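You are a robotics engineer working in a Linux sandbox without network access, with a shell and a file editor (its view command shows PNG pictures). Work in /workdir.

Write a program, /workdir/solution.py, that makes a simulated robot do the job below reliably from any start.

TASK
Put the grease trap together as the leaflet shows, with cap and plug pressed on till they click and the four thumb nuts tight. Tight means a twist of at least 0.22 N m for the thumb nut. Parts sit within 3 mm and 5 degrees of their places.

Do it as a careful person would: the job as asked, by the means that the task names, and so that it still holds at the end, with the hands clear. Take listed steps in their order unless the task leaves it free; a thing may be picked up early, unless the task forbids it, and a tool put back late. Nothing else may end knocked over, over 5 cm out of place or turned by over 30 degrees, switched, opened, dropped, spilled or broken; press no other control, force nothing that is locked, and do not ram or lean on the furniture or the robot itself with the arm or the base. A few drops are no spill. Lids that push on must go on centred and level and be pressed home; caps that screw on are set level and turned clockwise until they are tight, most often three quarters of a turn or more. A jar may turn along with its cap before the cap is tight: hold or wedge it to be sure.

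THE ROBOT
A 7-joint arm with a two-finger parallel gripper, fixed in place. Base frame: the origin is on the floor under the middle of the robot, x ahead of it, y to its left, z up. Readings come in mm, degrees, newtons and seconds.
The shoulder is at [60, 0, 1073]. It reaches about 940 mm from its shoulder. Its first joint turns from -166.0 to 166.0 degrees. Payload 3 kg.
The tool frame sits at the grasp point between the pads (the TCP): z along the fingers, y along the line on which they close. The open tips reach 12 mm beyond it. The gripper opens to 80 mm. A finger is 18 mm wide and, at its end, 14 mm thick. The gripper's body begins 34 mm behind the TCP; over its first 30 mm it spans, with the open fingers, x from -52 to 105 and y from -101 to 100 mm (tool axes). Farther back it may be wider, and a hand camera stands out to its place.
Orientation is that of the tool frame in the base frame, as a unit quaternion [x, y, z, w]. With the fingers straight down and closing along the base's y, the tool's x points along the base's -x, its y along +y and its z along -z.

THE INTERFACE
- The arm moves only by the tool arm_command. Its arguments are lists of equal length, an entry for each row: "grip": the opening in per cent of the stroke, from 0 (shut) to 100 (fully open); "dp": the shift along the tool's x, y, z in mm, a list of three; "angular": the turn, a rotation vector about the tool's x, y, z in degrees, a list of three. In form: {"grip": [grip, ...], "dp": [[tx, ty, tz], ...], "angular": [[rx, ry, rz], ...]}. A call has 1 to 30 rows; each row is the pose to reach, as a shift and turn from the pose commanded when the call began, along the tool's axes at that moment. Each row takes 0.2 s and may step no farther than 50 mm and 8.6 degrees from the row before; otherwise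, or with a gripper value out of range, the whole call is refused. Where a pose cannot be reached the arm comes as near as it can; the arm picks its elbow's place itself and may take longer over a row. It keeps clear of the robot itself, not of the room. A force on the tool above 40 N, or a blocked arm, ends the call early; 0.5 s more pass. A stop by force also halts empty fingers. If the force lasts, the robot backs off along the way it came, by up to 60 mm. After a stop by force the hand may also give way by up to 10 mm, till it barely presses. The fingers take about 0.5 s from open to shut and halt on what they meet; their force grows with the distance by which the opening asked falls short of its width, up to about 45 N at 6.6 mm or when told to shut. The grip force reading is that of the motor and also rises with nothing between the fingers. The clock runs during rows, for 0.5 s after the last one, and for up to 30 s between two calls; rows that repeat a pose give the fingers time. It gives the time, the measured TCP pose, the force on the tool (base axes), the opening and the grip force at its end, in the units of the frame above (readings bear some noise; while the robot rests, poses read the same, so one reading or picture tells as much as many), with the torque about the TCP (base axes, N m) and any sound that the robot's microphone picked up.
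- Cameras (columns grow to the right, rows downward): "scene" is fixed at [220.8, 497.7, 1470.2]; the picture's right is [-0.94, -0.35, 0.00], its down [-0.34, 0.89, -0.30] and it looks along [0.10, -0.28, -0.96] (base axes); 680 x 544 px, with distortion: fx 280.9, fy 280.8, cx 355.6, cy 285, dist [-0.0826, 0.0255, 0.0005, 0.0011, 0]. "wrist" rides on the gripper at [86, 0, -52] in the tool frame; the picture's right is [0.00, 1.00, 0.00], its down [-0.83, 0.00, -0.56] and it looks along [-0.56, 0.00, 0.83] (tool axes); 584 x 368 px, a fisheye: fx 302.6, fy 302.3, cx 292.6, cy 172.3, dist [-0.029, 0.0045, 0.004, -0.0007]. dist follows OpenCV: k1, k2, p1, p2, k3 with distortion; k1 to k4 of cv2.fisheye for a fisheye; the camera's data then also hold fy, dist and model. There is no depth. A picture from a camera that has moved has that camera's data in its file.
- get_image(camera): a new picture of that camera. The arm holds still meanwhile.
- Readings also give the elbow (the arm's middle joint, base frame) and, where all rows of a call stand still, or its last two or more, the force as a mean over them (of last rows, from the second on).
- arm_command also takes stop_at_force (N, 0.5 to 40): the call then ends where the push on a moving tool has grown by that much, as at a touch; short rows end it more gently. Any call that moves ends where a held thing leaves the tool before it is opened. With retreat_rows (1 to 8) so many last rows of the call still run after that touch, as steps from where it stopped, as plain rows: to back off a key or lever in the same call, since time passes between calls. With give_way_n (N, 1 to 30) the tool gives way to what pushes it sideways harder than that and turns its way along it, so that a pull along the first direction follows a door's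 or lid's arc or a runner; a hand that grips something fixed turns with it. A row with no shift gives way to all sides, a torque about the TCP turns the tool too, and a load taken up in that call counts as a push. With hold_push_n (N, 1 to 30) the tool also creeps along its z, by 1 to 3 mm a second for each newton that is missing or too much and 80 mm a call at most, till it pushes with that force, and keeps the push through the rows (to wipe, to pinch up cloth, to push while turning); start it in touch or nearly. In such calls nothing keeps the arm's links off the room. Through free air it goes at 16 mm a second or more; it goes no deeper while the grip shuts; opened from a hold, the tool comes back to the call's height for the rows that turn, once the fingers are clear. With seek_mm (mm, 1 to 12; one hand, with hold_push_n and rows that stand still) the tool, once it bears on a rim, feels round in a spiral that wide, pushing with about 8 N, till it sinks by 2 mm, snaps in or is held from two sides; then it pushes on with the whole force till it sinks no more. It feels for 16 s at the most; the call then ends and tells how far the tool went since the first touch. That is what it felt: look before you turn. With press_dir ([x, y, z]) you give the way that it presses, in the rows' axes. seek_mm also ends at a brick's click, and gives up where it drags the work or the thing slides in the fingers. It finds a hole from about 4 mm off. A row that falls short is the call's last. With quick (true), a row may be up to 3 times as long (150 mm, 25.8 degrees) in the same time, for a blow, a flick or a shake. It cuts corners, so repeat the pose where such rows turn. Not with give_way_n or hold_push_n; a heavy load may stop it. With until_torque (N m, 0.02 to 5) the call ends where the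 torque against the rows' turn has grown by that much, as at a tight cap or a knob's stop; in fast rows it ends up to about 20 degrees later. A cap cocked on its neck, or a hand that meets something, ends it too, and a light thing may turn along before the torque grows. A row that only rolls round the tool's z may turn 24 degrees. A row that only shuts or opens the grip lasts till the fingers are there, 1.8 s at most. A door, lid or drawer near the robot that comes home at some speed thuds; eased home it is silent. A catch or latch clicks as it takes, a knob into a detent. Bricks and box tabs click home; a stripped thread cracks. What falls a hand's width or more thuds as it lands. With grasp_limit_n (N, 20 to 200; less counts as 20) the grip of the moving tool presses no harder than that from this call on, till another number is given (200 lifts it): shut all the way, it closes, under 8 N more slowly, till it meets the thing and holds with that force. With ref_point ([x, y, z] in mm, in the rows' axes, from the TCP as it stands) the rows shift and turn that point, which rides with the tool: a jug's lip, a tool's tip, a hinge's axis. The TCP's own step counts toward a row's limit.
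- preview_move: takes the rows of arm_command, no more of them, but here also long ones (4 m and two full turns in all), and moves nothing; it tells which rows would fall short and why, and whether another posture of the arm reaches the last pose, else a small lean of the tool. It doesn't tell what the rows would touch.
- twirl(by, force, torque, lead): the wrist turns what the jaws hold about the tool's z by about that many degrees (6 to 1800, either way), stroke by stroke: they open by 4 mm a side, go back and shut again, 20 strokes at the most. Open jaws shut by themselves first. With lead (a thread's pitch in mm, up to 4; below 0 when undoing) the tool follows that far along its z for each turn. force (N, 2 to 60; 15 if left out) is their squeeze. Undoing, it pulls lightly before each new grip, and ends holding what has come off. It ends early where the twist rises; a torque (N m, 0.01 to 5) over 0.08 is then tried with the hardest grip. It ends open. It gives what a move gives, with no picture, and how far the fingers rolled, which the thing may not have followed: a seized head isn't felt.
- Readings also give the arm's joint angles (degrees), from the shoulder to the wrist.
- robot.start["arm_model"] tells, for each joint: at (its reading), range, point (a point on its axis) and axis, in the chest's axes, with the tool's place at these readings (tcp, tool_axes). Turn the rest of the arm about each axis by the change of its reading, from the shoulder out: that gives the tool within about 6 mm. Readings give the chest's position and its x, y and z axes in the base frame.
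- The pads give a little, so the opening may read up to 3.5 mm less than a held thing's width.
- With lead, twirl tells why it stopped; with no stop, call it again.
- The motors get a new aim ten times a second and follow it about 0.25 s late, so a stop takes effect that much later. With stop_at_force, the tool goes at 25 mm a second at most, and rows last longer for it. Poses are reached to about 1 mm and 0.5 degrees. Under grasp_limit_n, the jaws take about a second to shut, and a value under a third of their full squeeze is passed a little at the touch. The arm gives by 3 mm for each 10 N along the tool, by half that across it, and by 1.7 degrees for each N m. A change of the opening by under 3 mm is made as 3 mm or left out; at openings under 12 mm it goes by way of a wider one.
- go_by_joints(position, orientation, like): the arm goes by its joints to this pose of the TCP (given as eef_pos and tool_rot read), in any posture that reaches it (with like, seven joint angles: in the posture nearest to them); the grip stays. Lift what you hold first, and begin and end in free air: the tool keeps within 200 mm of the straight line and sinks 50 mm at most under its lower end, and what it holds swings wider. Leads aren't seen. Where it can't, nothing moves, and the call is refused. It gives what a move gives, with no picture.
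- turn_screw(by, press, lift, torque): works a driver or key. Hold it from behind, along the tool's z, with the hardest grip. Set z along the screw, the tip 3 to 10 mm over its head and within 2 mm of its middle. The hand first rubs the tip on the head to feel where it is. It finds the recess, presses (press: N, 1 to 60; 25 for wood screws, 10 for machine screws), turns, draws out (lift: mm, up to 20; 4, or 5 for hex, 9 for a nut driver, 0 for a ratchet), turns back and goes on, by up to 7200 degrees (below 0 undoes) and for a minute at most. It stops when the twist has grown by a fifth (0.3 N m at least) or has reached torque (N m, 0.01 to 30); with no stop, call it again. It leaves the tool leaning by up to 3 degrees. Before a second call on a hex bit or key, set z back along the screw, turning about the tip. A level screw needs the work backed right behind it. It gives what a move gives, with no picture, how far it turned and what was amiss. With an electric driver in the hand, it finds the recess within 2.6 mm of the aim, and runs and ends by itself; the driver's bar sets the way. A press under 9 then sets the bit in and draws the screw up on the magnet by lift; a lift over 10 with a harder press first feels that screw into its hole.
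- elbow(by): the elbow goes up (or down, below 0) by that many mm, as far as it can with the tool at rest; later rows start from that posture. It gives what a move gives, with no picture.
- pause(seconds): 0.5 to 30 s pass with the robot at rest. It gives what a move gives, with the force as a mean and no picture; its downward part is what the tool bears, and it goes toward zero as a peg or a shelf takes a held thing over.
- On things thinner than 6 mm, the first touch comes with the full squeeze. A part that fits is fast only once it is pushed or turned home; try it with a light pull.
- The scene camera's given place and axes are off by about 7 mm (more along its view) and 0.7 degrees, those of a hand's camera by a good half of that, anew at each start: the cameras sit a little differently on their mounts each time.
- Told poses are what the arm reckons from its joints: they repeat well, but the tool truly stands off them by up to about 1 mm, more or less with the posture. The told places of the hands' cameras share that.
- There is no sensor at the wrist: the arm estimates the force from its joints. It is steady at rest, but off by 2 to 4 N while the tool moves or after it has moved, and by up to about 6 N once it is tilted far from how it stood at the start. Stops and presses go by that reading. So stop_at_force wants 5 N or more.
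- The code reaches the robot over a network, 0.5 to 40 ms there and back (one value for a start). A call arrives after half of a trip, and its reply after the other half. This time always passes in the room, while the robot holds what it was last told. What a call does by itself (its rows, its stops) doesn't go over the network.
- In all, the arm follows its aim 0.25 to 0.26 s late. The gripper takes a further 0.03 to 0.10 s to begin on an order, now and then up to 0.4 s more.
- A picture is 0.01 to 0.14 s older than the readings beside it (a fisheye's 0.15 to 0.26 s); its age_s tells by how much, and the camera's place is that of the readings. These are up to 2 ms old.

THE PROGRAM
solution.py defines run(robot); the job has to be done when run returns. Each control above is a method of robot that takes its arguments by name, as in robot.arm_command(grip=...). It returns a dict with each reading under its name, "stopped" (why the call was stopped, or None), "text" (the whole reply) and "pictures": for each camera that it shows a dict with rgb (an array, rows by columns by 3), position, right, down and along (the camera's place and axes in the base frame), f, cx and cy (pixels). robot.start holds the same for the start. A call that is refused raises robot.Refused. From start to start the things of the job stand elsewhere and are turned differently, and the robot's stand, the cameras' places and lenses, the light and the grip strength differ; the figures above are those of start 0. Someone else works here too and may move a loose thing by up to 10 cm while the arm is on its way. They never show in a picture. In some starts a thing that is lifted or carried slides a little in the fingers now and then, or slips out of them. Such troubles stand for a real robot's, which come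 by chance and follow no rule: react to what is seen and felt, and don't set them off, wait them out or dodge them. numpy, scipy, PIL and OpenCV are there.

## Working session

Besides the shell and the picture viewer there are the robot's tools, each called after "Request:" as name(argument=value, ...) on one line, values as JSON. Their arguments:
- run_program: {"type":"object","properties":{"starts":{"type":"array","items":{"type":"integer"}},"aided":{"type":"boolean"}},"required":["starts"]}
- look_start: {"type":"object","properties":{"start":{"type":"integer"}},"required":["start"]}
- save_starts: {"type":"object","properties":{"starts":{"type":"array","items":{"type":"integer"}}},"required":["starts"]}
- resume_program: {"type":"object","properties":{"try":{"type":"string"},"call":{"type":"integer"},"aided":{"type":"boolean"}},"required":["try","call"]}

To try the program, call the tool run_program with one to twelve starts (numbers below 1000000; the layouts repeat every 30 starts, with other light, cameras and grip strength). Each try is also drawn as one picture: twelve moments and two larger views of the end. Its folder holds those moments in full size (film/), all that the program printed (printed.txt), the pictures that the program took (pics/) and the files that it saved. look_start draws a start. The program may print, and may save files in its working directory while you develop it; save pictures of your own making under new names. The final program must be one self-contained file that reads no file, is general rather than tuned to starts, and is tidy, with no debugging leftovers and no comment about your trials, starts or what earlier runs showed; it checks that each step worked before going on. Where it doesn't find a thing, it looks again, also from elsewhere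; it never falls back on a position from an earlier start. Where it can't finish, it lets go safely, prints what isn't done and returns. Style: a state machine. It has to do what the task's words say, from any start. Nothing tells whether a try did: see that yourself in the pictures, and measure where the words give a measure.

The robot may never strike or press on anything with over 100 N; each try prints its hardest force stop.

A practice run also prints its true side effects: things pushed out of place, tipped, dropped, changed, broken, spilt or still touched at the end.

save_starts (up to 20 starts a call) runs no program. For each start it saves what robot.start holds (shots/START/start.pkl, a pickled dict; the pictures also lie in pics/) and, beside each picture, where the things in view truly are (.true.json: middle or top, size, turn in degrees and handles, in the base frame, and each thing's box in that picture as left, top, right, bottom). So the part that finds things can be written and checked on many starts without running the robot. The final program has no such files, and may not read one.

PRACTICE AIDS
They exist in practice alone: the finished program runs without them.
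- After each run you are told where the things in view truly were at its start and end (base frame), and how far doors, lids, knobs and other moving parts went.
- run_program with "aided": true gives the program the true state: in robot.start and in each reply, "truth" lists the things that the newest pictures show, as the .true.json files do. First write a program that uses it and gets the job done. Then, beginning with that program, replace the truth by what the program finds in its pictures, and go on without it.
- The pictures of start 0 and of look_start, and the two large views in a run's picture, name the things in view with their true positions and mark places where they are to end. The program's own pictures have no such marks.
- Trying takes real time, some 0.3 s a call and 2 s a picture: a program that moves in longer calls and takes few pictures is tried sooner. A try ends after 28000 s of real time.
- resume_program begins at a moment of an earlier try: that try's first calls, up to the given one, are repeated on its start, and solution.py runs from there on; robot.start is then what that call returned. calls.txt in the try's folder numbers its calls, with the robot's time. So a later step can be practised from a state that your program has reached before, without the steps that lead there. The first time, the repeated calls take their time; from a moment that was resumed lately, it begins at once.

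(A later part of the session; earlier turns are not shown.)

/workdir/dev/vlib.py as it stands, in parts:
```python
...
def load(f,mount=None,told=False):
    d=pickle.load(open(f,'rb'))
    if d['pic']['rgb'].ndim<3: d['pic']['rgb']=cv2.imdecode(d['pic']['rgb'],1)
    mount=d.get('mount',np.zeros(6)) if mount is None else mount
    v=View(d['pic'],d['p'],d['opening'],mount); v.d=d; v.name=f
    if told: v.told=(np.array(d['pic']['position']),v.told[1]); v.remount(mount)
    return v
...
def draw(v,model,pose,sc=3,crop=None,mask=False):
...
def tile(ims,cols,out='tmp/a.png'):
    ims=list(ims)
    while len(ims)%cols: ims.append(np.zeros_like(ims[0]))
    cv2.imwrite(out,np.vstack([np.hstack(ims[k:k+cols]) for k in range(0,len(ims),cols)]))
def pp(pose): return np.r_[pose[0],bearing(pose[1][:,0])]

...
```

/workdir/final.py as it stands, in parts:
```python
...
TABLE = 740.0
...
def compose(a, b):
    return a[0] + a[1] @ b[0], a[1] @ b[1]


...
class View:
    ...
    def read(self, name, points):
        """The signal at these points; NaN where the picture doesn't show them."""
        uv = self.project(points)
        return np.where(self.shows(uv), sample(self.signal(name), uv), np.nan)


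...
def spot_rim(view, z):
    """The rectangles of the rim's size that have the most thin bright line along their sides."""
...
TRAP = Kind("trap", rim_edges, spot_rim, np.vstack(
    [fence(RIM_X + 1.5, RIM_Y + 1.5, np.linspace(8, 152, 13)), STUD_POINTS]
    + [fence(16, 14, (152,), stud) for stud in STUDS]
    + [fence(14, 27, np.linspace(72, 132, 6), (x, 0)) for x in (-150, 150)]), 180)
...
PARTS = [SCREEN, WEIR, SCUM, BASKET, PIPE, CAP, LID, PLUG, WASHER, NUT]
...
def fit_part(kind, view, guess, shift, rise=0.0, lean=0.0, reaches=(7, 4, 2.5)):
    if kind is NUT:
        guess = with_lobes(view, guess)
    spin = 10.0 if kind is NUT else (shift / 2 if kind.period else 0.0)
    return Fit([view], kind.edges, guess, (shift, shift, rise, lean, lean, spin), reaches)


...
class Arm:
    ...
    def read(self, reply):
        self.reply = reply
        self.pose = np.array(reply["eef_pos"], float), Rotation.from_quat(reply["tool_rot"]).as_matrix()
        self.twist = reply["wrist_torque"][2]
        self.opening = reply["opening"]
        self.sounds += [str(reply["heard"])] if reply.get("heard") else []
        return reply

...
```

View /workdir/tmp/a.png

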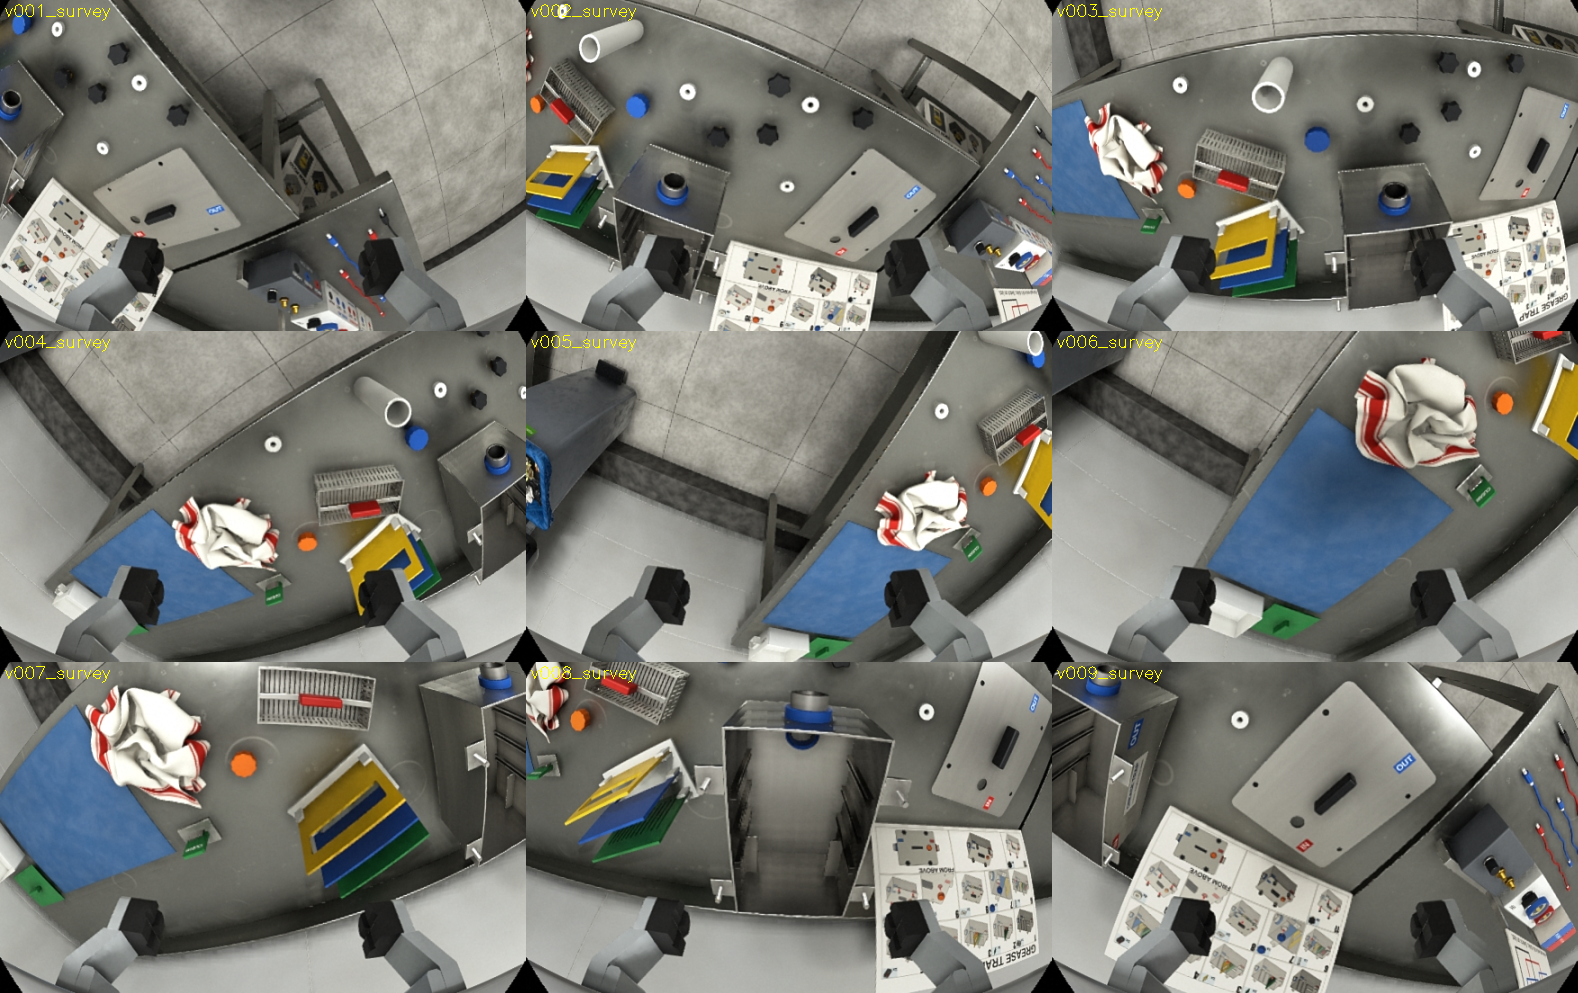

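```bash
cd /workdir && cat > dev/e6.py <<'E'
exec(open('/workdir/dev/vlib.py').read())
ims=[]
for f in sorted(glob.glob(sys.argv[1]+'/v00*_survey.pkl')):
    v=load(f); out=[]
    for g,l in spot_rim(v,TABLE):
        fit=fit_part(TRAP,v,g,6.0); out.append((pp(fit.pose).round(0).tolist(),round(fit.support,2),round(fit.shown,2)))
    print(f[-16:],out)
    if f[-14:-11] in sys.argv[2:]:
        g=spot_rim(v,TABLE)[0][0]; ims.append(draw(v,rim_edges,fit_part(TRAP,v,g,6.0).pose,2))
if ims: tile(ims,1)
E
python dev/e6.py runs/018_start60 003 008
```

```text
/v001_survey.pkl [([-162.0, 357.0, 740.0, 45.0], 0.2, 0.97), ([-128.0, 390.0, 740.0, 44.0], 0.35, 1.0), ([-160.0, 354.0, 740.0, 47.0], 0.18, 0.94), ([-129.0, 390.0, 740.0, 44.0], 0.35, 1.0)]
/v002_survey.pkl [([137.0, 555.0, 740.0, 42.0], 0.25, 0.86), ([137.0, 557.0, 740.0, 44.0], 0.23, 0.86), ([139.0, 551.0, 740.0, 37.0], 0.13, 0.87), ([68.0, 447.0, 740.0, 135.0], 0.23, 1.0)]
/v003_survey.pkl [([383.0, 309.0, 740.0, 42.0], 0.19, 1.0), ([384.0, 310.0, 740.0, 43.0], 0.17, 1.0), ([385.0, 311.0, 740.0, 45.0], 0.22, 1.0), ([537.0, 184.0, 740.0, 72.0], 0.28, 0.88)]
/v004_survey.pkl [([483.0, 116.0, 740.0, 135.0], 0.34, 1.0), ([468.0, 90.0, 740.0, 132.0], 0.11, 0.99), ([472.0, 82.0, 740.0, 137.0], 0.12, 0.97), ([488.0, 94.0, 740.0, 164.0], 0.18, 0.97)]
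/v005_survey.pkl [([431.0, -197.0, 740.0, 44.0], 0.14, 1.0), ([431.0, -197.0, 740.0, 44.0], 0.15, 1.0), ([576.0, 112.0, 740.0, 65.0], 0.15, 0.86), ([431.0, -197.0, 740.0, 44.0], 0.14, 1.0)]
/v006_survey.pkl [([642.0, 35.0, 740.0, 70.0], 0.22, 0.73), ([645.0, 34.0, 740.0, 72.0], 0.19, 0.74), ([644.0, 33.0, 740.0, 69.0], 0.21, 0.74), ([645.0, 35.0, 740.0, 73.0], 0.21, 0.74)]
/v007_survey.pkl [([642.0, 217.0, 740.0, 69.0], 0.36, 0.85), ([641.0, 217.0, 740.0, 69.0], 0.37, 0.85), ([639.0, 218.0, 740.0, 68.0], 0.43, 0.84), ([639.0, 218.0, 740.0, 68.0], 0.43, 0.84)]
/v008_survey.pkl [([514.0, 555.0, 740.0, 46.0], 0.49, 1.0), ([514.0, 555.0, 740.0, 46.0], 0.49, 1.0), ([514.0, 555.0, 740.0, 46.0], 0.49, 1.0), ([514.0, 555.0, 740.0, 46.0], 0.49, 1.0)]
/v009_survey.pkl [([312.0, 774.0, 740.0, 128.0], 0.31, 0.87), ([307.0, 771.0, 740.0, 134.0], 0.24, 0.87), ([307.0, 771.0, 740.0, 134.0], 0.23, 0.87), ([312.0, 773.0, 740.0, 127.0], 0.31, 0.87)]
```

View /workdir/tmp/a.png

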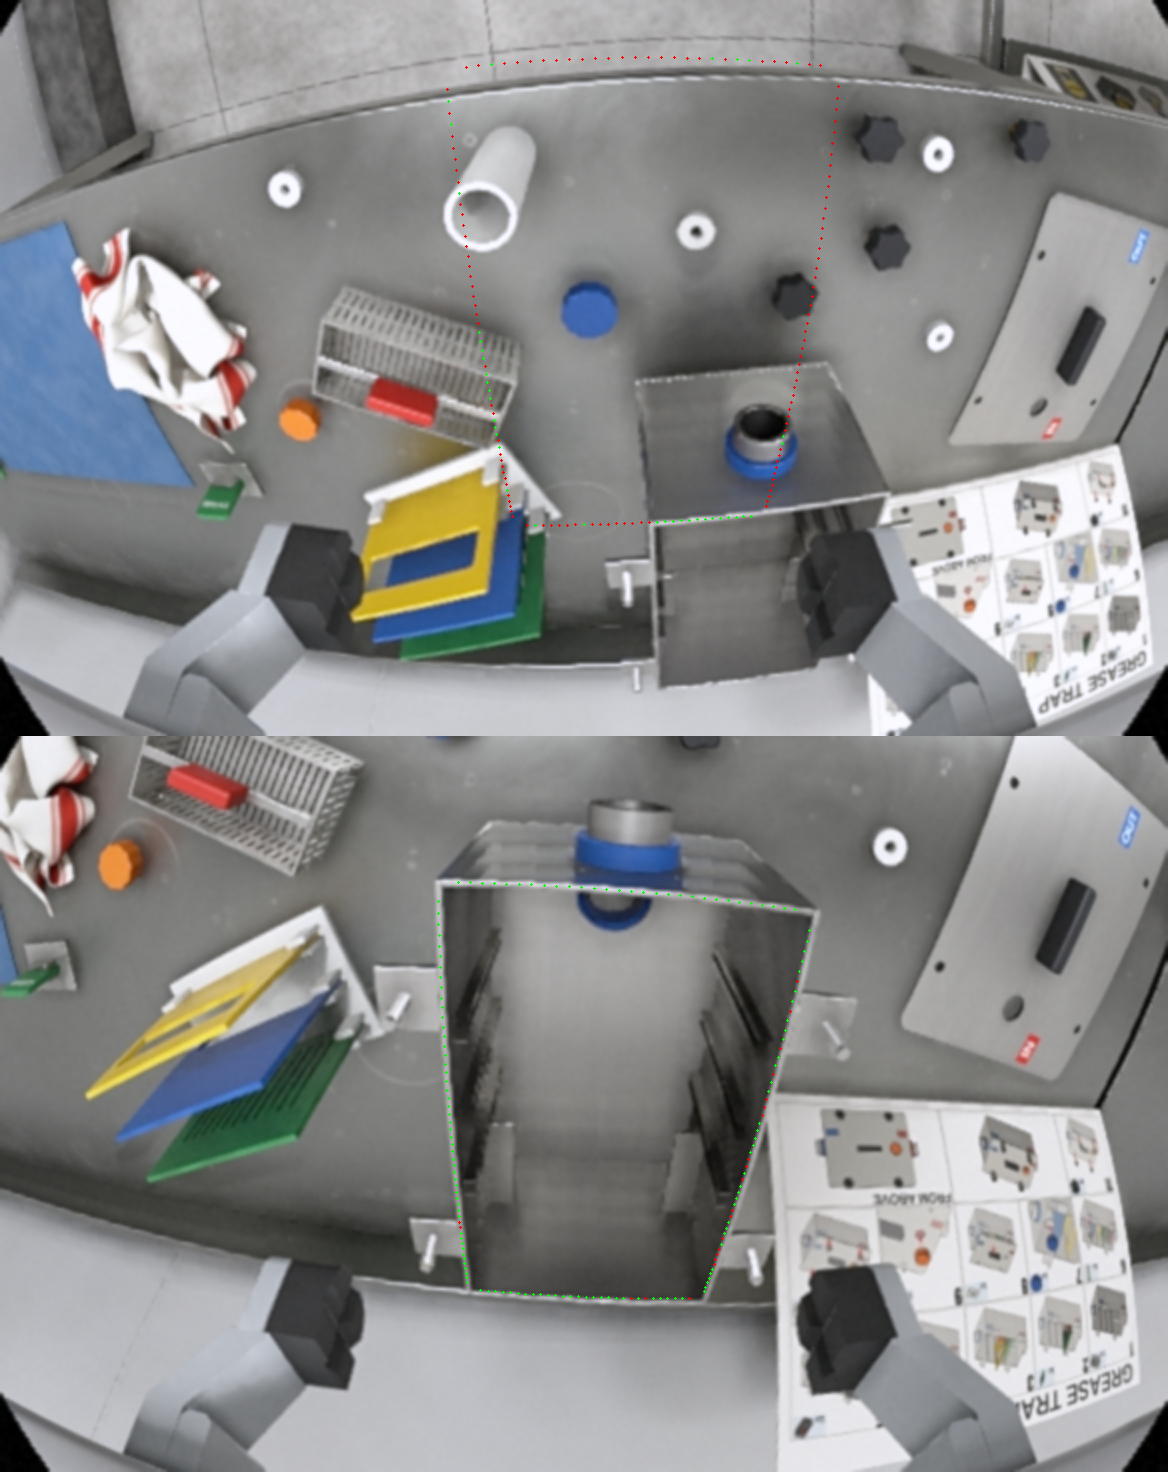

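```bash
cd /workdir && grep -v "load " runs/018_start64/printed.txt | cut -c1-220 | sed -n '1,112p' | grep -v "view sup\|survey"
```

```text
[24s c17 27r] calibrate  
    look v009_calibrate [ 406.7  611.2 1060.3] spin 95 err [-0.4 -0.1  0.3] q3 -6.5
    look v010_calibrate [ 298.   661.2 1060.3] spin -95 err [-0.  -0.2  0.3] q3 -31.3
    look v011_calibrate [ 327.8  581.3 1060.7] spin -0 err [ 0.3 -0.5  0.7] q3 -20.9
    look v012_calibrate [352.8 636.2 965.4] spin -0 err [ 0.3 -0.1  0.4] q3 -19.9
      fit calibrate [ 6.5 -5.1  0.   0.   0.  -0.2] sup 0.85 shown 0.90 [3.83, 1.55, 3.02, -0.29, 0.45, 0.2]
      fit calibrate [-0.   0.   0.   0.   0.   0.1] sup 0.88 shown 0.91 [3.49, 1.54, 3.03, -0.3, 0.52, 0.17]
      seen scum(-222,687)0.23 lid(15,798)0.73 plug(332,321)0.43 wash(277,512)0.48 wash(199,532)0.41 wash(308,390)0.40 wash(135,625)0.38 thum(214,467)0.37 thum(124,552)0.33
      seen weir(661,439)0.75 scum(-198,711)0.20 bask(495,373)0.68 bask(-326,762)0.30 cap(528,229)0.45 lid(14,796)1.45 plug(333,319)0.94 wash(309,388)0.84 wash(199,530)0.81 wash(135,624)0.78 wash(278,511)0.88 thum(215,465
      seen scre(563,477)0.18 weir(660,437)1.50 scum(672,476)0.59 scum(816,72)0.19 scum(744,143)0.17 bask(494,370)1.35 cap(528,227)1.00 plug(332,317)1.50 wash(309,386)1.30 wash(277,509)1.27 wash(198,529)1.20 wash(134,622)
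      seen scre(561,448)0.33 scum(555,422)0.32 scum(744,115)0.18 scum(822,39)0.18 bask(491,370)1.50 cap(526,226)1.48 plug(332,317)1.50 wash(275,507)1.50 wash(307,385)1.50 thum(310,457)1.06
      seen scum(797,-176)0.18 cap(524,226)1.50
      seen scum(825,66)0.66 scum(885,-175)0.20
      seen weir(658,435)1.50 scum(669,473)0.90 scum(864,-86)0.24 scum(765,-79)0.20 scum(673,12)0.17 scum(820,160)0.16 bask(494,369)1.50 dip(636,275)0.41
      seen weir(661,436)1.50 scum(672,473)1.50 bask(496,371)1.50 dip(636,275)0.61 wash(279,509)1.50 wash(137,622)1.50
      seen plug(335,318)1.50 wash(311,387)1.50 thum(124,551)1.12
      seen scre(620,529)0.16 weir(537,491)0.29 scum(540,527)0.40 bask(650,316)0.22 plug(335,318)1.50 wash(312,388)1.50 wash(279,509)1.50 thum(313,458)1.42
      seen scre(684,510)0.73 weir(558,458)0.24 lid(17,794)1.50 wash(138,623)1.50
[43s c26 60r] find screen plate 
    look v013_find [ 629.8  465.3 1040.2] spin 0 err [ 0.1 -0.4  0.2] q3 -27.2
      seen scre(681,507)1.39 weir(660,434)1.50 scum(671,471)1.50
[59s c28 71r] approach screen plate at [680.8 507.4 748. ] pitch 0 roll 0 off 0 slant 0 swerve 0 spin -55 room 6
    look v014_approach [680.7 506.8 929.6] spin -55 err [-0.  -0.5  0.6] q3 -26.9
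      fit approach [ 0.4  0.2  0.   0.   0.  -0.6] sup 0.90 shown 0.74
[70s c31 77r] take screen plate 
[81s c35 87r] bring screen plate held [  0.3   0.  131.6] open 4.0 F [-0.7  0.2 -3. ]
    look v015_bring [ 318.7  677.4 1067.5] spin -24 err [-0.1  0.   0.9] q3 -23.8
      truth held [ 0.1  0.5 69.1] 0 screen plate
      fit measure_held [-0.1  0.1  0.2 -0.2  0.2  0.3] sup 1.00 shown 0.35
      fit track_trap [0.3 0.6 0.  0.  0.  0.1] sup 0.85 shown 0.72
[84s c37 92r] insert screen plate 
[100s c40 112r] release screen plate over 0.3 F [1.  0.4 6.7] xy [1.1 0. ]
[102s c43 115r] check screen plate sounds []
    look v016_check [ 308.9  648.5 1010.8] spin -0 err [ 0.5 -0.7  0.8] q3 -21.1
      fit track_trap [-0.6 -0.2  0.   0.   0.  -0.1] sup 0.87 shown 0.81
      fit in_place [ 0.3 -1.2  0.   0.   0.  -0. ] sup 0.46 shown 1.00
[104s c45 118r] find weir plate 
    look v017_find [ 603.4  392.8 1040.7] spin 0 err [ 0.  -0.5  0.7] q3 -35.1
      seen weir(660,434)1.50 scum(670,471)1.50 scum(842,188)0.17 dip(638,275)0.92
[108s c47 122r] approach weir plate at [660.1 434.4 748. ] pitch 0 roll 0 off 0 slant 0 swerve 0 spin -52 room 7
    look v018_approach [660.3 434.2 929.6] spin -52 err [ 0.2 -0.2  0.6] q3 -35.7
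      fit approach [-0.9 -0.4  0.   0.   0.  -0.4] sup 0.91 shown 0.71
[118s c50 131r] take weir plate 
[129s c54 142r] bring weir plate held [  0.5   0.  131.9] open 4.0 F [ 0.7  0.6 -1.7]
    look v019_bring [ 356.8  640.3 1067.2] spin -20 err [ 0.5 -0.7  0.3] q3 -27.8
      truth held [ 0.4 -0.5 69.7] 0 weir plate
      fit measure_held [-0.2 -0.1  0.2  0.3  0.   0.2] sup 1.00 shown 0.34
      fit track_trap [ 1.  -0.3  0.   0.   0.   0.1] sup 0.86 shown 0.71
[133s c56 147r] insert weir plate 
[148s c59 167r] release weir plate over 0.3 F [ 0.7 -0.9  0.7] xy [ 0.4 -0. ]
[151s c62 171r] check weir plate sounds []
    look v020_check [ 343.6  613.2 1009.8] spin 0 err [-0.3  0.6 -0.2] q3 -22.1
      fit track_trap [-0.8 -0.2  0.   0.   0.   0. ] sup 0.89 shown 0.90
      fit in_place [-0.  -0.4 -0.8  0.   0.   0.2] sup 0.46 shown 1.00
[152s c64 173r] find scum plate 
    look v021_find [ 615.   428.  1039.3] spin -0 err [ 0.1 -0.2 -0.7] q3 -32.9
      seen scum(671,471)1.50 dip(638,276)1.20
[156s c66 177r] approach scum plate at [670.5 471.1 748. ] pitch -4 roll 0 off 0 slant 0 swerve 0 spin -53 room 12
    look v022_approach [670.4 470.9 928.5] spin -53 err [-0.1 -0.2 -0.5] q3 -34.0
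      fit approach [-0.  -0.8  0.   0.   0.  -0.6] sup 0.90 shown 1.00
[166s c69 184r] take scum plate 
[176s c73 193r] bring scum plate held [ -9.4   0.  130.5] open 3.1 F [ 1.4  0.9 -2.7]
    look v023_bring [ 392.4  604.3 1065.3] spin -16 err [ 0.   0.5 -0.5] q3 -29.0
      truth held [ 0.3 -0.5 52.5] 0 scum plate
      fit measure_held [ 0.   0.2 -0.3 -0.4 -0.3  0.3] sup 1.00 shown 0.39
      fit track_trap [ 0.6 -0.4  0.   0.   0.  -0.1] sup 0.89 shown 0.86
[180s c75 198r] insert scum plate 
      >> 200.3 [392.5 604.7 896.1] [ 1.7  0.5 -1.9] open 3.1 ['the tool went since the first touch: [-1.1, 1.3, -0.1]', 'stopped in row 5: it sank and bears again, or is held from two sides; the commanded pose is now the
[202s c81 224r] draw_out scum plate over 17.0 F [1.1 0.1 0.4] xy [0.8 2.5]
    look v024_draw_out [ 322.5  580.6 1075.7] spin -0 err [-0.2  0.6 -0.4] q3 -24.0
      truth held [ 0.2 -1.5 52.2] 4 scum plate
      fit track_trap [ 0.  0.  0.  0.  0. -0.] sup 0.88 shown 0.84
[210s c84 235r] bring scum plate held [ -9.4   0.2 130.7] open 3.1 F [ 0.8 -0.1 -2.6]
    look v025_bring [ 393.4  604.4 1066.2] spin -16 err [-0.2  1.2  0.1] q3 -25.3
      truth held [-0.2 -2.  52.9] 1 scum plate
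      fit measure_held [-0.7 -0.  -0.  -0.   0.3  0.1] sup 1.00 shown 0.39
      fit track_trap [ 0.4 -0.3  0.   0.   0.  -0. ] sup 0.91 shown 0.86
[212s c86 237r] insert scum plate 
      >> 244.1 [392.8 604.4 895.4] [0.5 0.5 3.9] open 3.1 ['the tool went since the first touch: [-0.6, 0.8, -0.6]']
[245s c92 281r] draw_out scum plate over 16.3 F [ 0.2 -0.2 -0.3] xy [0.2 0.7]
[252s c93 287r] set_down scum plate held [ -8.8   0.2 130.8] open 3.1 F [-0.1  0.1 -3.2]
    look v026_set_down [ 322.7  579.7 1060.5] spin -0 err [ 0.1 -0.4  0.5] q3 -19.2
      fit track_trap [-0.  0.  0.  0.  0.  0.] sup 0.92 shown 0.91
[270s c100 304r] find scum plate 
    look v027_find [ 615.2  427.2 1040. ] spin -0 err [ 0.3 -0.5  0. ] q3 -30.0
      seen scum(816,232)0.29 dip(639,275)1.47 thum(674,228)0.27
[273s c102 308r] find scum plate 
    look v028_find [ 713.1  414.6 1039.2] spin 95 err [ 0.9  0.2 -0.8] q3 -11.8
      seen bask(495,369)1.50 dip(638,275)1.50 cap(529,224)1.50 plug(334,315)1.50 wash(279,509)1.50 wash(310,385)1.50 thum(215,465)0.42 thum(313,458)1.50 thum(361,313)0.15
[278s c104 314r] find scum plate 
    look v029_find [ 749.7  211.1 1039.3] spin 0 err [ 0.1 -0.4 -0.7] q3 -35.2
      seen scum(761,-18)0.30 scum(932,-26)0.34 scum(855,161)0.18 scum(917,101)0.18
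[284s c106 319r] find scum plate 
    look v030_find [ 832.4  -23.8 1038.5] spin 0 err [ 0.  -0.6 -1.5] q3 -33.5
      seen scum(807,-118)0.30 scum(966,-2)0.17 scum(885,78)0.16 scum(936,-142)0.16
[288s c108 323r] find scum plate 
    look v031_find [ 827.8  -84.8 1038.8] spin 95 err [-0.2  0.1 -1.2] q3 -23.9
      seen scum(778,-18)0.33 scum(779,-123)0.28 scum(996,-65)0.16 cap(529,224)1.50
[293s c110 328r] find scum plate 
```

```bash
cd /workdir && cat > dev/e7.py <<'E'
exec(open('/workdir/dev/vlib.py').read())
K={k.name:k for k in PARTS}; ims=[]
for f in sys.argv[1:]:
    v=load(f); d=v.d; k=K[d['kind']]; ims.append(draw(v,k.edges,compose(v.tool,d['held']),2,mask=True)[:,284:884]); cv2.putText(ims[-1],f[-22:],(4,16),0,.55,(0,255,255),1)
tile(ims,min(3,len(ims)))
E
R=runs/018_start64; python dev/e7.py $R/v015_bring.pkl $R/v019_bring.pkl $R/v023_bring.pkl; grep -A2 "bring scum" runs/017_start66/printed.txt runs/018_start{49,58}/printed.txt | cut -c1-200;  grep -h "truth held" runs/018_start{49,58}/printed.txt
```

```text
runs/017_start66/printed.txt:[171s c72 136r] bring scum plate held [ -8.9   0.  129.8] open 4.0 F [ 1.   0.6 -0.3]
runs/017_start66/printed.txt-    look v020_bring [ 501.9  418.8 1064.8] spin 1 err [ 0.4  0.  -0.3] q3 -8.3
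runs/017_start66/printed.txt-      truth held [-1.   1.1 69.3] 0 scum plate
--
runs/018_start49/printed.txt:[184s c73 199r] bring scum plate held [ -9.2   0.  130.6] open 4.0 F [-1.3 -0.8  0.1]
runs/018_start49/printed.txt-    look v023_bring [ 297.8  605.4 1065.5] spin -23 err [ 0.5 -0.  -0.4] q3 -51.1
runs/018_start49/printed.txt-      truth held [ 0.7  0.  69.4] 0 scum plate
--
runs/018_start58/printed.txt:[197s c75 224r] bring scum plate held [-26.9   0.  127.5] open 3.8 F [-1.6 -0.3 -1.3]
runs/018_start58/printed.txt-    look v024_bring [ 400.9  584.3 1065. ] spin -13 err [-0.3  0.5 -0.3] q3 -5.3
runs/018_start58/printed.txt-      truth held [-0.5  0.6 69.3] 0 scum plate
      truth held [ 0.3 -0.5 69.8] 0 screen plate
      truth held [ 0.3 -0.4 69.8] 0 weir plate
      truth held [ 0.7  0.  69.4] 0 scum plate
      truth held [-0.  -0.3 38.7] 0 strainer basket
      truth held [ 0.9 -0.3 58.9] 1 dip pipe
      truth held [ 0.1  0.2 13.5] 0 pipe cap
      truth held [-0.3 -0.6 16.9] 0 trap lid
      truth held [ 0.7  0.2 69.8] 1 screen plate
      truth held [ 0.2  0.2 69.9] 0 weir plate
      truth held [-0.5  0.6 69.3] 0 scum plate
      truth held [-0.  -1.  41.3] 1 strainer basket
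      truth held [-0.7  0.6 59.3] 0 dip pipe
```

View /workdir/tmp/a.png

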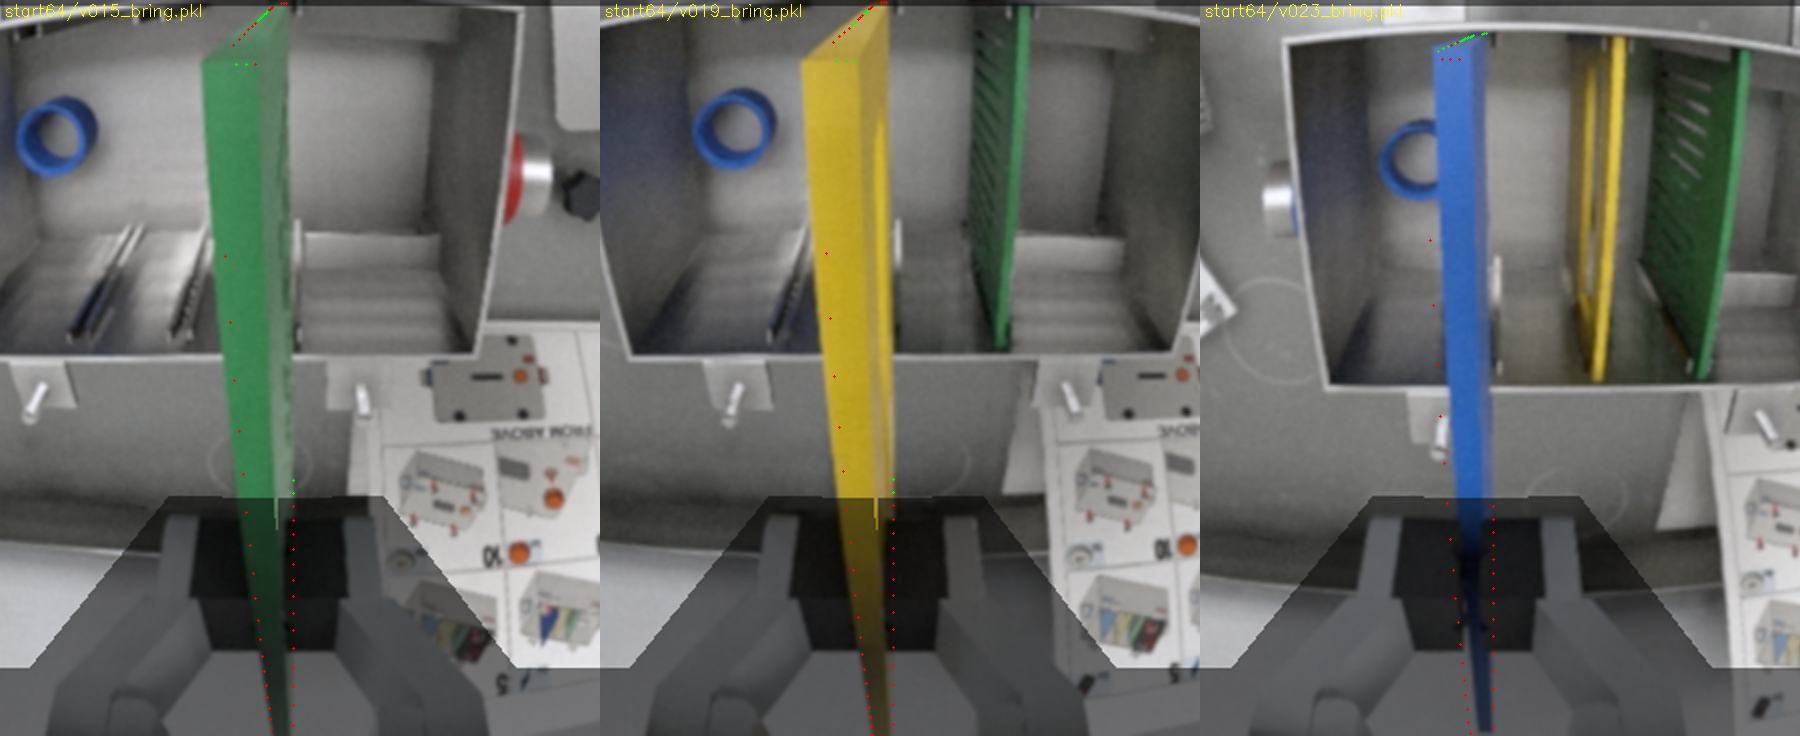

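```bash
cd /workdir && grep -v "load " runs/018_start58/printed.txt | cut -c1-200 | sed -n '/find basket/,/search dip/p' | head -70; echo ======; grep -v "load " runs/018_start49/printed.txt | cut -c1-230 | sed -n '/find lid/,$p' | head -60
```

```text
[221s c85 260r] find basket 
    look v026_find [ 449.2  338.3 1039.5] spin 0 err [ 0.6  0.4 -0.5] q3 -11.1
      seen bask(499,383)1.50 dip(366,367)1.50 cap(561,239)1.50 wash(448,300)1.50 wash(463,233)1.50 wash(512,184)1.50 wash(282,470)1.50 thum(575,375)0.27 thum(359,399)0.15
[224s c87 279r] approach basket at [499.2 382.6 740. ] pitch -4 roll -18 off 0 slant 0 swerve 0 spin -77 room -2
    look v027_approach [499.3 383.  867.3] spin -77 err [0.1 0.4 0.3] q3 -17.4
      fit approach [-0.9 -0.9  0.   0.   0.  -0.1] sup 0.97 shown 0.89
[251s c90 296r] take basket 
[262s c94 307r] bring basket held [-5.3  0.  80.9] open 11.5 F [-0.2  1.5 -0.7]
    look v028_bring [ 293.   687.5 1015.8] spin -25 err [-0.1  0.  -0.3] q3 3.0
      truth held [-0.  -1.  41.3] 1 strainer basket
      fit measure_held [-0.1 -1.2  2.7 -1.  -0.   0.2] sup 0.74 shown 0.48
      fit track_trap [-0.6  1.4  0.   0.   0.   0.1] sup 0.85 shown 0.61
[266s c96 313r] insert basket 
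[277s c98 328r] release basket over 0.4 F [-0.6 -2.4  5.8] xy [0.7 0.7]
[279s c101 331r] check basket sounds []
    look v029_check [ 283.2  659.8 1009.4] spin -0 err [-0.5 -0.4 -0.6] q3 6.3
      fit track_trap [ 0.2 -0.5  0.   0.   0.  -0.3] sup 0.84 shown 0.84
      fit in_place [-0.2  0.6 -0.5  0.   0.   0.3] sup 0.86 shown 1.00
[282s c103 334r] find dip pipe 
    look v030_find [ 321.7  313.1 1040. ] spin 0 err [ 0.1 -0.2  0. ] q3 -3.8
      seen dip(366,367)1.50 cap(560,240)1.50 plug(244,400)1.50 wash(511,185)1.50 wash(448,300)1.50 wash(282,471)1.50 wash(463,234)1.50 thum(330,441)1.50 thum(174,581)0.35 thum(211,530)0.87 thum(409,41
[285s c105 338r] approach dip pipe at [366.5 367.1 740. ] pitch 0 roll 0 off 0 slant 0 swerve 0 spin 10 room 12
    look v031_approach [366.8 366.9 909.4] spin 10 err [ 0.3 -0.2 -0.6] q3 -3.9
      fit approach [0.7 0.7 0.  0.  0.  0. ] sup 0.81 shown 1.00
[295s c108 345r] take dip pipe 
[306s c112 355r] bring dip pipe held [ -0.1   0.  119.4] open 34.6 F [ 0.6 -0.7 -1.7]
    look v032_bring [ 431.4  555.3 1054.1] spin -70 err [-0.   0.  -0.3] q3 -3.3
      truth held [-0.7  0.6 59.3] 0 dip pipe
      fit measure_held [-0.3  0.5  1.1  0.3 -0.5  0. ] sup 0.92 shown 0.70
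      fit track_trap [-0.2 -0.8  0.   0.   0.   0.2] sup 0.89 shown 0.41
[309s c114 361r] insert dip pipe 
      >> 315.7 [ 429.7  555.5 1063.6] [-2.7  0.3  0.8] open 0.0 ['heard: thud', 'stopped in row 29: the held thing left the tool; the commanded pose is now the measured one']
[330s c118 381r] lost dip pipe 
    look v033_lost [ 415.1  530.7 1010. ] spin 0 err [0.7 0.6 0. ] q3 3.8
      fit track_trap [ 0.5 -0.4  0.   0.   0.   0.1] sup 0.72 shown 0.93
      fit in_place [ 0.5  0.  -0.9  0.   0.   0. ] sup 0.18 shown 1.00
    look v034_lost [ 456.5  537.7 1010.3] spin 92 err [ 0.3 -0.2  0.3] q3 16.0
      fit track_trap [-0.1  0.3  0.   0.   0.  -0.1] sup 0.77 shown 0.68
      fit in_place [ 0.1 -0.9 -8.   0.   0.   0. ] sup 0.18 shown 1.00
    look v035_lost [ 406.5  571.5 1009.9] spin -93 err [ 0.1  0.1 -0.1] q3 -7.4
      fit track_trap [-0.6  0.   0.   0.   0.  -0.1] sup 0.88 shown 0.56
      fit in_place [ 0.4 -3.9  2.8  0.   0.   0. ] sup 0.36 shown 1.00
[348s c127 396r] press dip pipe 
[366s c132 413r] check dip pipe sounds ['thud']
    look v036_check [ 413.9  529.6 1010.1] spin -0 err [-0.2 -0.5  0.1] q3 5.0
      fit track_trap [ 0.6 -0.6  0.   0.   0.   0.2] sup 0.76 shown 0.96
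      fit in_place [ 3.6 -0.8 -2.6  0.   0.   0. ] sup 0.59 shown 1.00
    look v037_check [ 456.1  537.8 1009.9] spin 93 err [ 0.2  0.1 -0.1] q3 14.8
      fit track_trap [ 0.1  1.   0.   0.   0.  -0.2] sup 0.89 shown 0.57
      fit in_place [ 1.4 -3.4 -3.   0.   0.   0. ] sup 0.53 shown 1.00
    look v038_check [ 406.8  571.9 1009.9] spin -92 err [ 0.3  0.5 -0.1] q3 -8.8
      fit track_trap [-0.8 -0.1  0.   0.   0.   0.1] sup 0.89 shown 0.56
      fit in_place [ 1.3 -3.6  5.2  0.   0.   0. ] sup 0.52 shown 1.00
[380s c139 425r] find dip pipe 
[380s c139 425r] search dip pipe 
======
[369s c145 403r] find lid 
    look v037_find [  13.4  767.2 1040. ] spin -0 err [-0.   0.1  0. ] q3 -37.0
      seen lid(10,836)1.07
[373s c147 407r] approach lid at [  9.8 836.4 740. ] pitch -20 roll 0 off 0 slant 0 swerve 0 spin 137 room 12
    look v038_approach [  9.5 836.4 812.9] spin 137 err [-0.3 -0.  -0.1] q3 -21.8
      fit approach [-0.1 -0.7  0.   0.   0.   0.2] sup 0.69 shown 0.41
[386s c150 417r] take lid 
[397s c154 429r] bring lid held [-7.8  0.  21.6] open 16.0 F [-1.5  0.8 -5.6]
    look v039_bring [255.6 646.3 957.1] spin 62 err [ 0.2  0.3 -0.9] q3 -46.4
      truth held [-0.3 -0.6 16.9] 0 trap lid
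      fit measure_held [ 0.2  0.4  1.1 -0.3  0.   0.1] sup 0.96 shown 0.30
[401s c156 436r] insert lid 
[407s c158 447r] release lid over 1.1 F [-1.8  0.9 -4.6] xy [-0.2  0.6]
[410s c161 451r] check lid sounds []
    look v040_check [ 245.7  615.8 1010. ] spin 0 err [-1.1 -1.5  0. ] q3 -57.9
      fit in_place [-0.2 -0.1  0.8  0.   0.  -0.1] sup 0.89 shown 0.78
[413s c163 454r] find plug 
    look v041_find [ 553.8  593.2 1040.6] spin 0 err [-1.1 -0.3  0.6] q3 -49.7
      seen plug(613,661)1.50
[417s c165 458r] approach plug at [612.7 660.9 740. ] pitch 24 roll 0 off 0 slant 0 swerve 0 spin 0 room 12
    look v042_approach [612.  661.7 818.3] spin 0 err [-0.7  0.8  2.3] q3 -40.3
      fit approach [1.  0.2 0.  0.  0.  0. ] sup 0.67 shown 1.00
[426s c168 465r] take plug 
      >> 430.2 [615.7 668.3 785.8] [-3.1 -0.3  1.5] open 50.0 ['the forearm leant on something, up to 40 N', 'hardest press of base, trunk or arm so far: 40 N', 'stopped in row 17: the arm was blocked (forearm on something outside
[430s c169 469r] back_off plug 
      >> 433.1 [613.4 661.7 969.4] [-1.7  1.4  0.6] open 50.0 ['the forearm leant on something, up to 5 N', 'hardest press of base, trunk or arm so far: 40 N']
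[433s c170 471r] find plug 
      >> 437.3 [ 602.3  551.  1039.3] [-1.5  1.8  1.4] open 50.0 ['hardest press of base, trunk or arm so far: 40 N']
    look v043_find [ 602.3  551.  1039.3] spin 95 err [-0.1  0.7 -0.7] q3 -35.0
      seen plug(613,661)1.08 wash(242,442)1.50 wash(285,379)1.50 wash(167,406)1.50 wash(239,332)1.50
[437s c172 475r] approach plug at [612.7 661.2 740. ] pitch 24 roll 0 off 0 slant 0 swerve 0 spin 0 room 12
      >> 442.3 [612.6 662.  969.6] [-3.  -0.3  0.1] open 50.0 ['hardest press of base, trunk or arm so far: 40 N']
      >> 449.4 [612.5 660.7 814.6] [-3.1 -0.9  2.2] open 50.0 ['hardest press of base, trunk or arm so far: 40 N']
    look v044_approach [612.5 660.7 814.6] spin 0 err [-0.2 -0.5 -1.4] q3 -37.4
      fit approach [ 0.5 -0.2  0.   0.   0.   0. ] sup 0.69 shown 1.00
[449s c175 484r] take plug 
      >> 453.6 [613.9 666.4 780.4] [-2.8  0.2  1.8] open 50.0 ['the forearm leant on something, up to 40 N', 'hardest press of base, trunk or arm so far: 40 N']
      >> 455.1 [617.9 669.6 796.7] [-3.7 -0.4 -0.9] open 0.0 ['the forearm leant on something, up to 45 N', 'hardest press of base, trunk or arm so far: 45 N', 'stopped in row 1: the arm was blocked (forearm on something outside);
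      >> 455.8 [618.  669.7 796.3] [-3.5 -0.3  0.2] open 0.0 ['hardest press of base, trunk or arm so far: 45 N']
      >> 456.7 [618.  669.7 796.4] [-3.6 -0.2  0.2] open 50.2 ['hardest press of base, trunk or arm so far: 45 N']
[457s c179 491r] back_off plug 
      >> 459.7 [612.3 660.4 971.3] [-1.2  0.7  0.6] open 50.2 ['hardest press of base, trunk or arm so far: 45 N']
[460s c180 493r] find plug 
      >> 463.8 [ 506.6  630.1 1040. ] [-1.5  2.1  0.8] open 50.2 ['hardest press of base, trunk or arm so far: 45 N']
    look v045_find [ 506.6  630.1 1040. ] spin -95 err [ 0.3 -0.6  0. ] q3 -52.5
      seen plug(612,661)0.99 wash(286,379)1.50 wash(239,332)1.50
[464s c182 497r] approach plug at [612.2 661.3 740. ] pitch 24 roll 0 off 0 slant 0 swerve 0 spin 0 room 12
      >> 468.9 [612.5 660.9 970.7] [-3.2  0.2  1.9] open 50.2 ['hardest press of base, trunk or arm so far: 45 N']
      >> 476.1 [612.2 661.1 816.3] [-2.3 -0.3  1.5] open 50.2 ['hardest press of base, trunk or arm so far: 45 N']
    look v046_approach [612.2 661.1 816.3] spin 0 err [-0.  -0.2  0.3] q3 -34.4
      fit approach [1.3 0.3 0.  0.  0.  0. ] sup 0.67 shown 1.00
[476s c185 506r] take plug 
      >> 481.1 [619.  669.6 799. ] [-1.5 -1.6  0.5] open 50.2 ['the forearm leant on something, up to 42 N', 'hardest press of base, trunk or arm so far: 45 N', 'stopped in row 17: the arm was blocked (forearm on something outside
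[481s c186 513r] back_off plug 
      >> 484.0 [614.  661.7 971. ] [-2.6 -0.5  3.2] open 50.2 ['hardest press of base, trunk or arm so far: 45 N']
[484s c187 515r] find plug 
      >> 486.8 [ 591.5  561.3 1040.2] [-1.6  1.6  0.2] open 50.2 ['hardest press of base, trunk or arm so far: 45 N']
    look v047_find [ 591.5  561.3 1040.2] spin 48 err [ 0.5 -0.1  0.2] q3 -33.0
      seen plug(613,661)0.91 wash(242,442)1.50 wash(167,406)1.50
[487s c189 518r] approach plug at [613.2 660.9 740. ] pitch 24 roll 0 off 0 slant 0 swerve 0 spin 0 room 12
```

View /workdir/runs/018_start49/film.png

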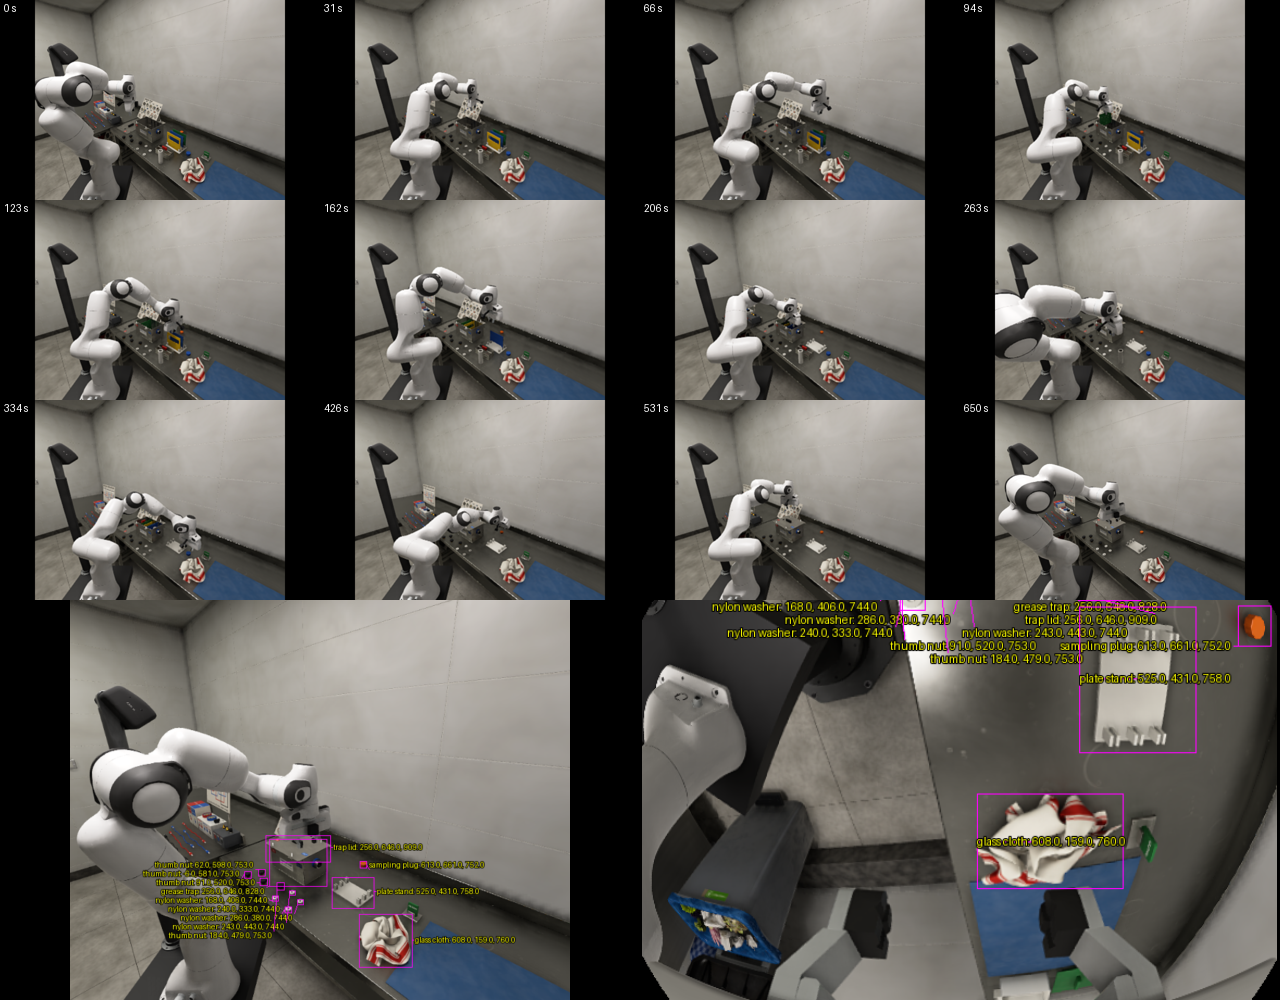

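```bash
cd /workdir && ls runs/018_start49/film; grep -v "load \|seen" runs/018_start49/printed.txt | cut -c1-420 | sed -n '/\[487s c189/,$p' | head -24; grep "blocked" runs/018_start49/printed.txt | cut -c100-500; python - <<'E'
import pickle
d=pickle.load(open('/workdir/shots/0/start.pkl','rb'))
print(d['arm_model'])
E
```

```text
00_0s.png
01_31s.png
02_66s.png
03_94s.png
04_123s.png
05_162s.png
06_206s.png
07_263s.png
08_334s.png
09_426s.png
10_531s.png
11_650s.png
[487s c189 518r] approach plug at [613.2 660.9 740. ] pitch 24 roll 0 off 0 slant 0 swerve 0 spin 0 room 12
      >> 490.4 [613.5 660.6 971.1] [-2.4 -0.3  2.3] open 50.2 ['hardest press of base, trunk or arm so far: 45 N']
      >> 497.6 [613.2 660.9 815.6] [-1.6  0.6  0.8] open 50.2 ['hardest press of base, trunk or arm so far: 45 N']
    look v048_approach [613.2 660.9 815.6] spin -0 err [-0.  -0.  -0.4] q3 -30.6
      fit approach [-0.2  0.3  0.   0.   0.   0. ] sup 0.78 shown 1.00
[498s c192 526r] take plug 
      >> 500.6 [613.2 661.2 785. ] [-3.1  0.   1.5] open 50.2 ['the forearm leant on something, up to 11 N', 'hardest press of base, trunk or arm so far: 45 N', 'stopped in row 12: the arm was blocked (forearm on something outside); the commanded pose is now the measured one']
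[501s c193 530r] back_off plug 
      >> 503.6 [612.7 661.5 971. ] [-2.7  0.3  0.5] open 50.2 ['hardest press of base, trunk or arm so far: 45 N']
[504s c194 532r] find plug 
[504s c194 532r] search plug 
      >> 505.5 [ 547.   544.7 1039.8] [-2.6  1.7  1.6] open 50.2 ['hardest press of base, trunk or arm so far: 45 N']
    look v049_search [ 547.   544.7 1039.8] spin -0 err [ 0.1  0.8 -0.2] q3 -39.4
      >> 508.3 [ 426.4  410.5 1039.8] [-2.6  0.8  2.7] open 50.2 ['hardest press of base, trunk or arm so far: 45 N']
    look v050_search [ 426.4  410.5 1039.8] spin -0 err [-0.4  0.7 -0.2] q3 -50.3
      >> 511.3 [ 280.1  246.7 1040.7] [ 0.1 -0.9  0.9] open 50.2 ['hardest press of base, trunk or arm so far: 45 N']
    look v051_search [ 280.1  246.7 1040.7] spin -0 err [0.  0.8 0.7] q3 -34.6
      >> 513.8 [ 155.   316.4 1040.7] [-0.6  1.1  0.9] open 50.2 ['hardest press of base, trunk or arm so far: 45 N']
    look v052_search [ 155.   316.4 1040.7] spin 0 err [-0.6  0.5  0.7] q3 -27.4
      >> 515.9 [  30.3  329.4 1040.8] [-2.  -0.2 -1.1] open 50.2 ['hardest press of base, trunk or arm so far: 45 N']
    look v053_search [  30.3  329.4 1040.8] spin 0 err [0.  0.7 0.8] q3 -20.5
      >> 518.8 [ -90.9  293.4 1041. ] [-1.7  1.  -0.6] open 50.2 ['hardest press of base, trunk or arm so far: 45 N']
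    look v054_search [ -90.9  293.4 1041. ] spin -0 err [-0.2 -0.2  1. ] q3 -31.3
      >> 522.1 [-191.3  489.8 1041.1] [ 0.2 -0.2  0.3] open 50.2 ['hardest press of base, trunk or arm so far: 45 N']
to 40 N', 'hardest press of base, trunk or arm so far: 40 N', 'stopped in row 17: the arm was blocked (forearm on something outside); the commanded pose is now the measured one']
o 45 N', 'hardest press of base, trunk or arm so far: 45 N', 'stopped in row 1: the arm was blocked (forearm on something outside); the commanded pose is now the measured one']
to 42 N', 'hardest press of base, trunk or arm so far: 45 N', 'stopped in row 17: the arm was blocked (forearm on something outside); the commanded pose is now the measured one']
to 11 N', 'hardest press of base, trunk or arm so far: 45 N', 'stopped in row 12: the arm was blocked (forearm on something outside); the commanded pose is now the measured one']
{'at': [68.71, -26.02, 20.02, 148.73, 10.42, 56.35, 81.02], 'range': [[-164.0, 164.0], [-99.0, 99.0], [-164.0, 164.0], [6.0, 174.0], [-164.0, 164.0], [-33.0, 179.0], [-209.0, 119.0]], 'point': [[60.0, 0.0, 0.0], [60.0, 0.0, 0.0], [9.7, -129.2, 284.0], [8.6, -54.0, 318.0], [50.7, 308.5, 172.7], [50.7, 308.5, 172.7], [64.4, 395.4, 65.7]], 'axis': [[0.0, 0.0, 1.0], [-0.9318, 0.363, 0.0], [-0.1593, -0.4088, 0.8986], [-0.9872, 0.0544, -0.1502], [0.1296, 0.8223, -0.5541], [-0.9878, 0.1559, 0.0003], [-0.0003, 0.0, -1.0]], 'slides': [False, False, False, False, False, False, False], 'tcp': [64.4, 395.4, -34.3], 'tool_axes': [[-1.0, -0.0002, 0.0003], [-0.0002, 1.0, 0.0], [-0.0003, 0.0, -1.0]]}
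```

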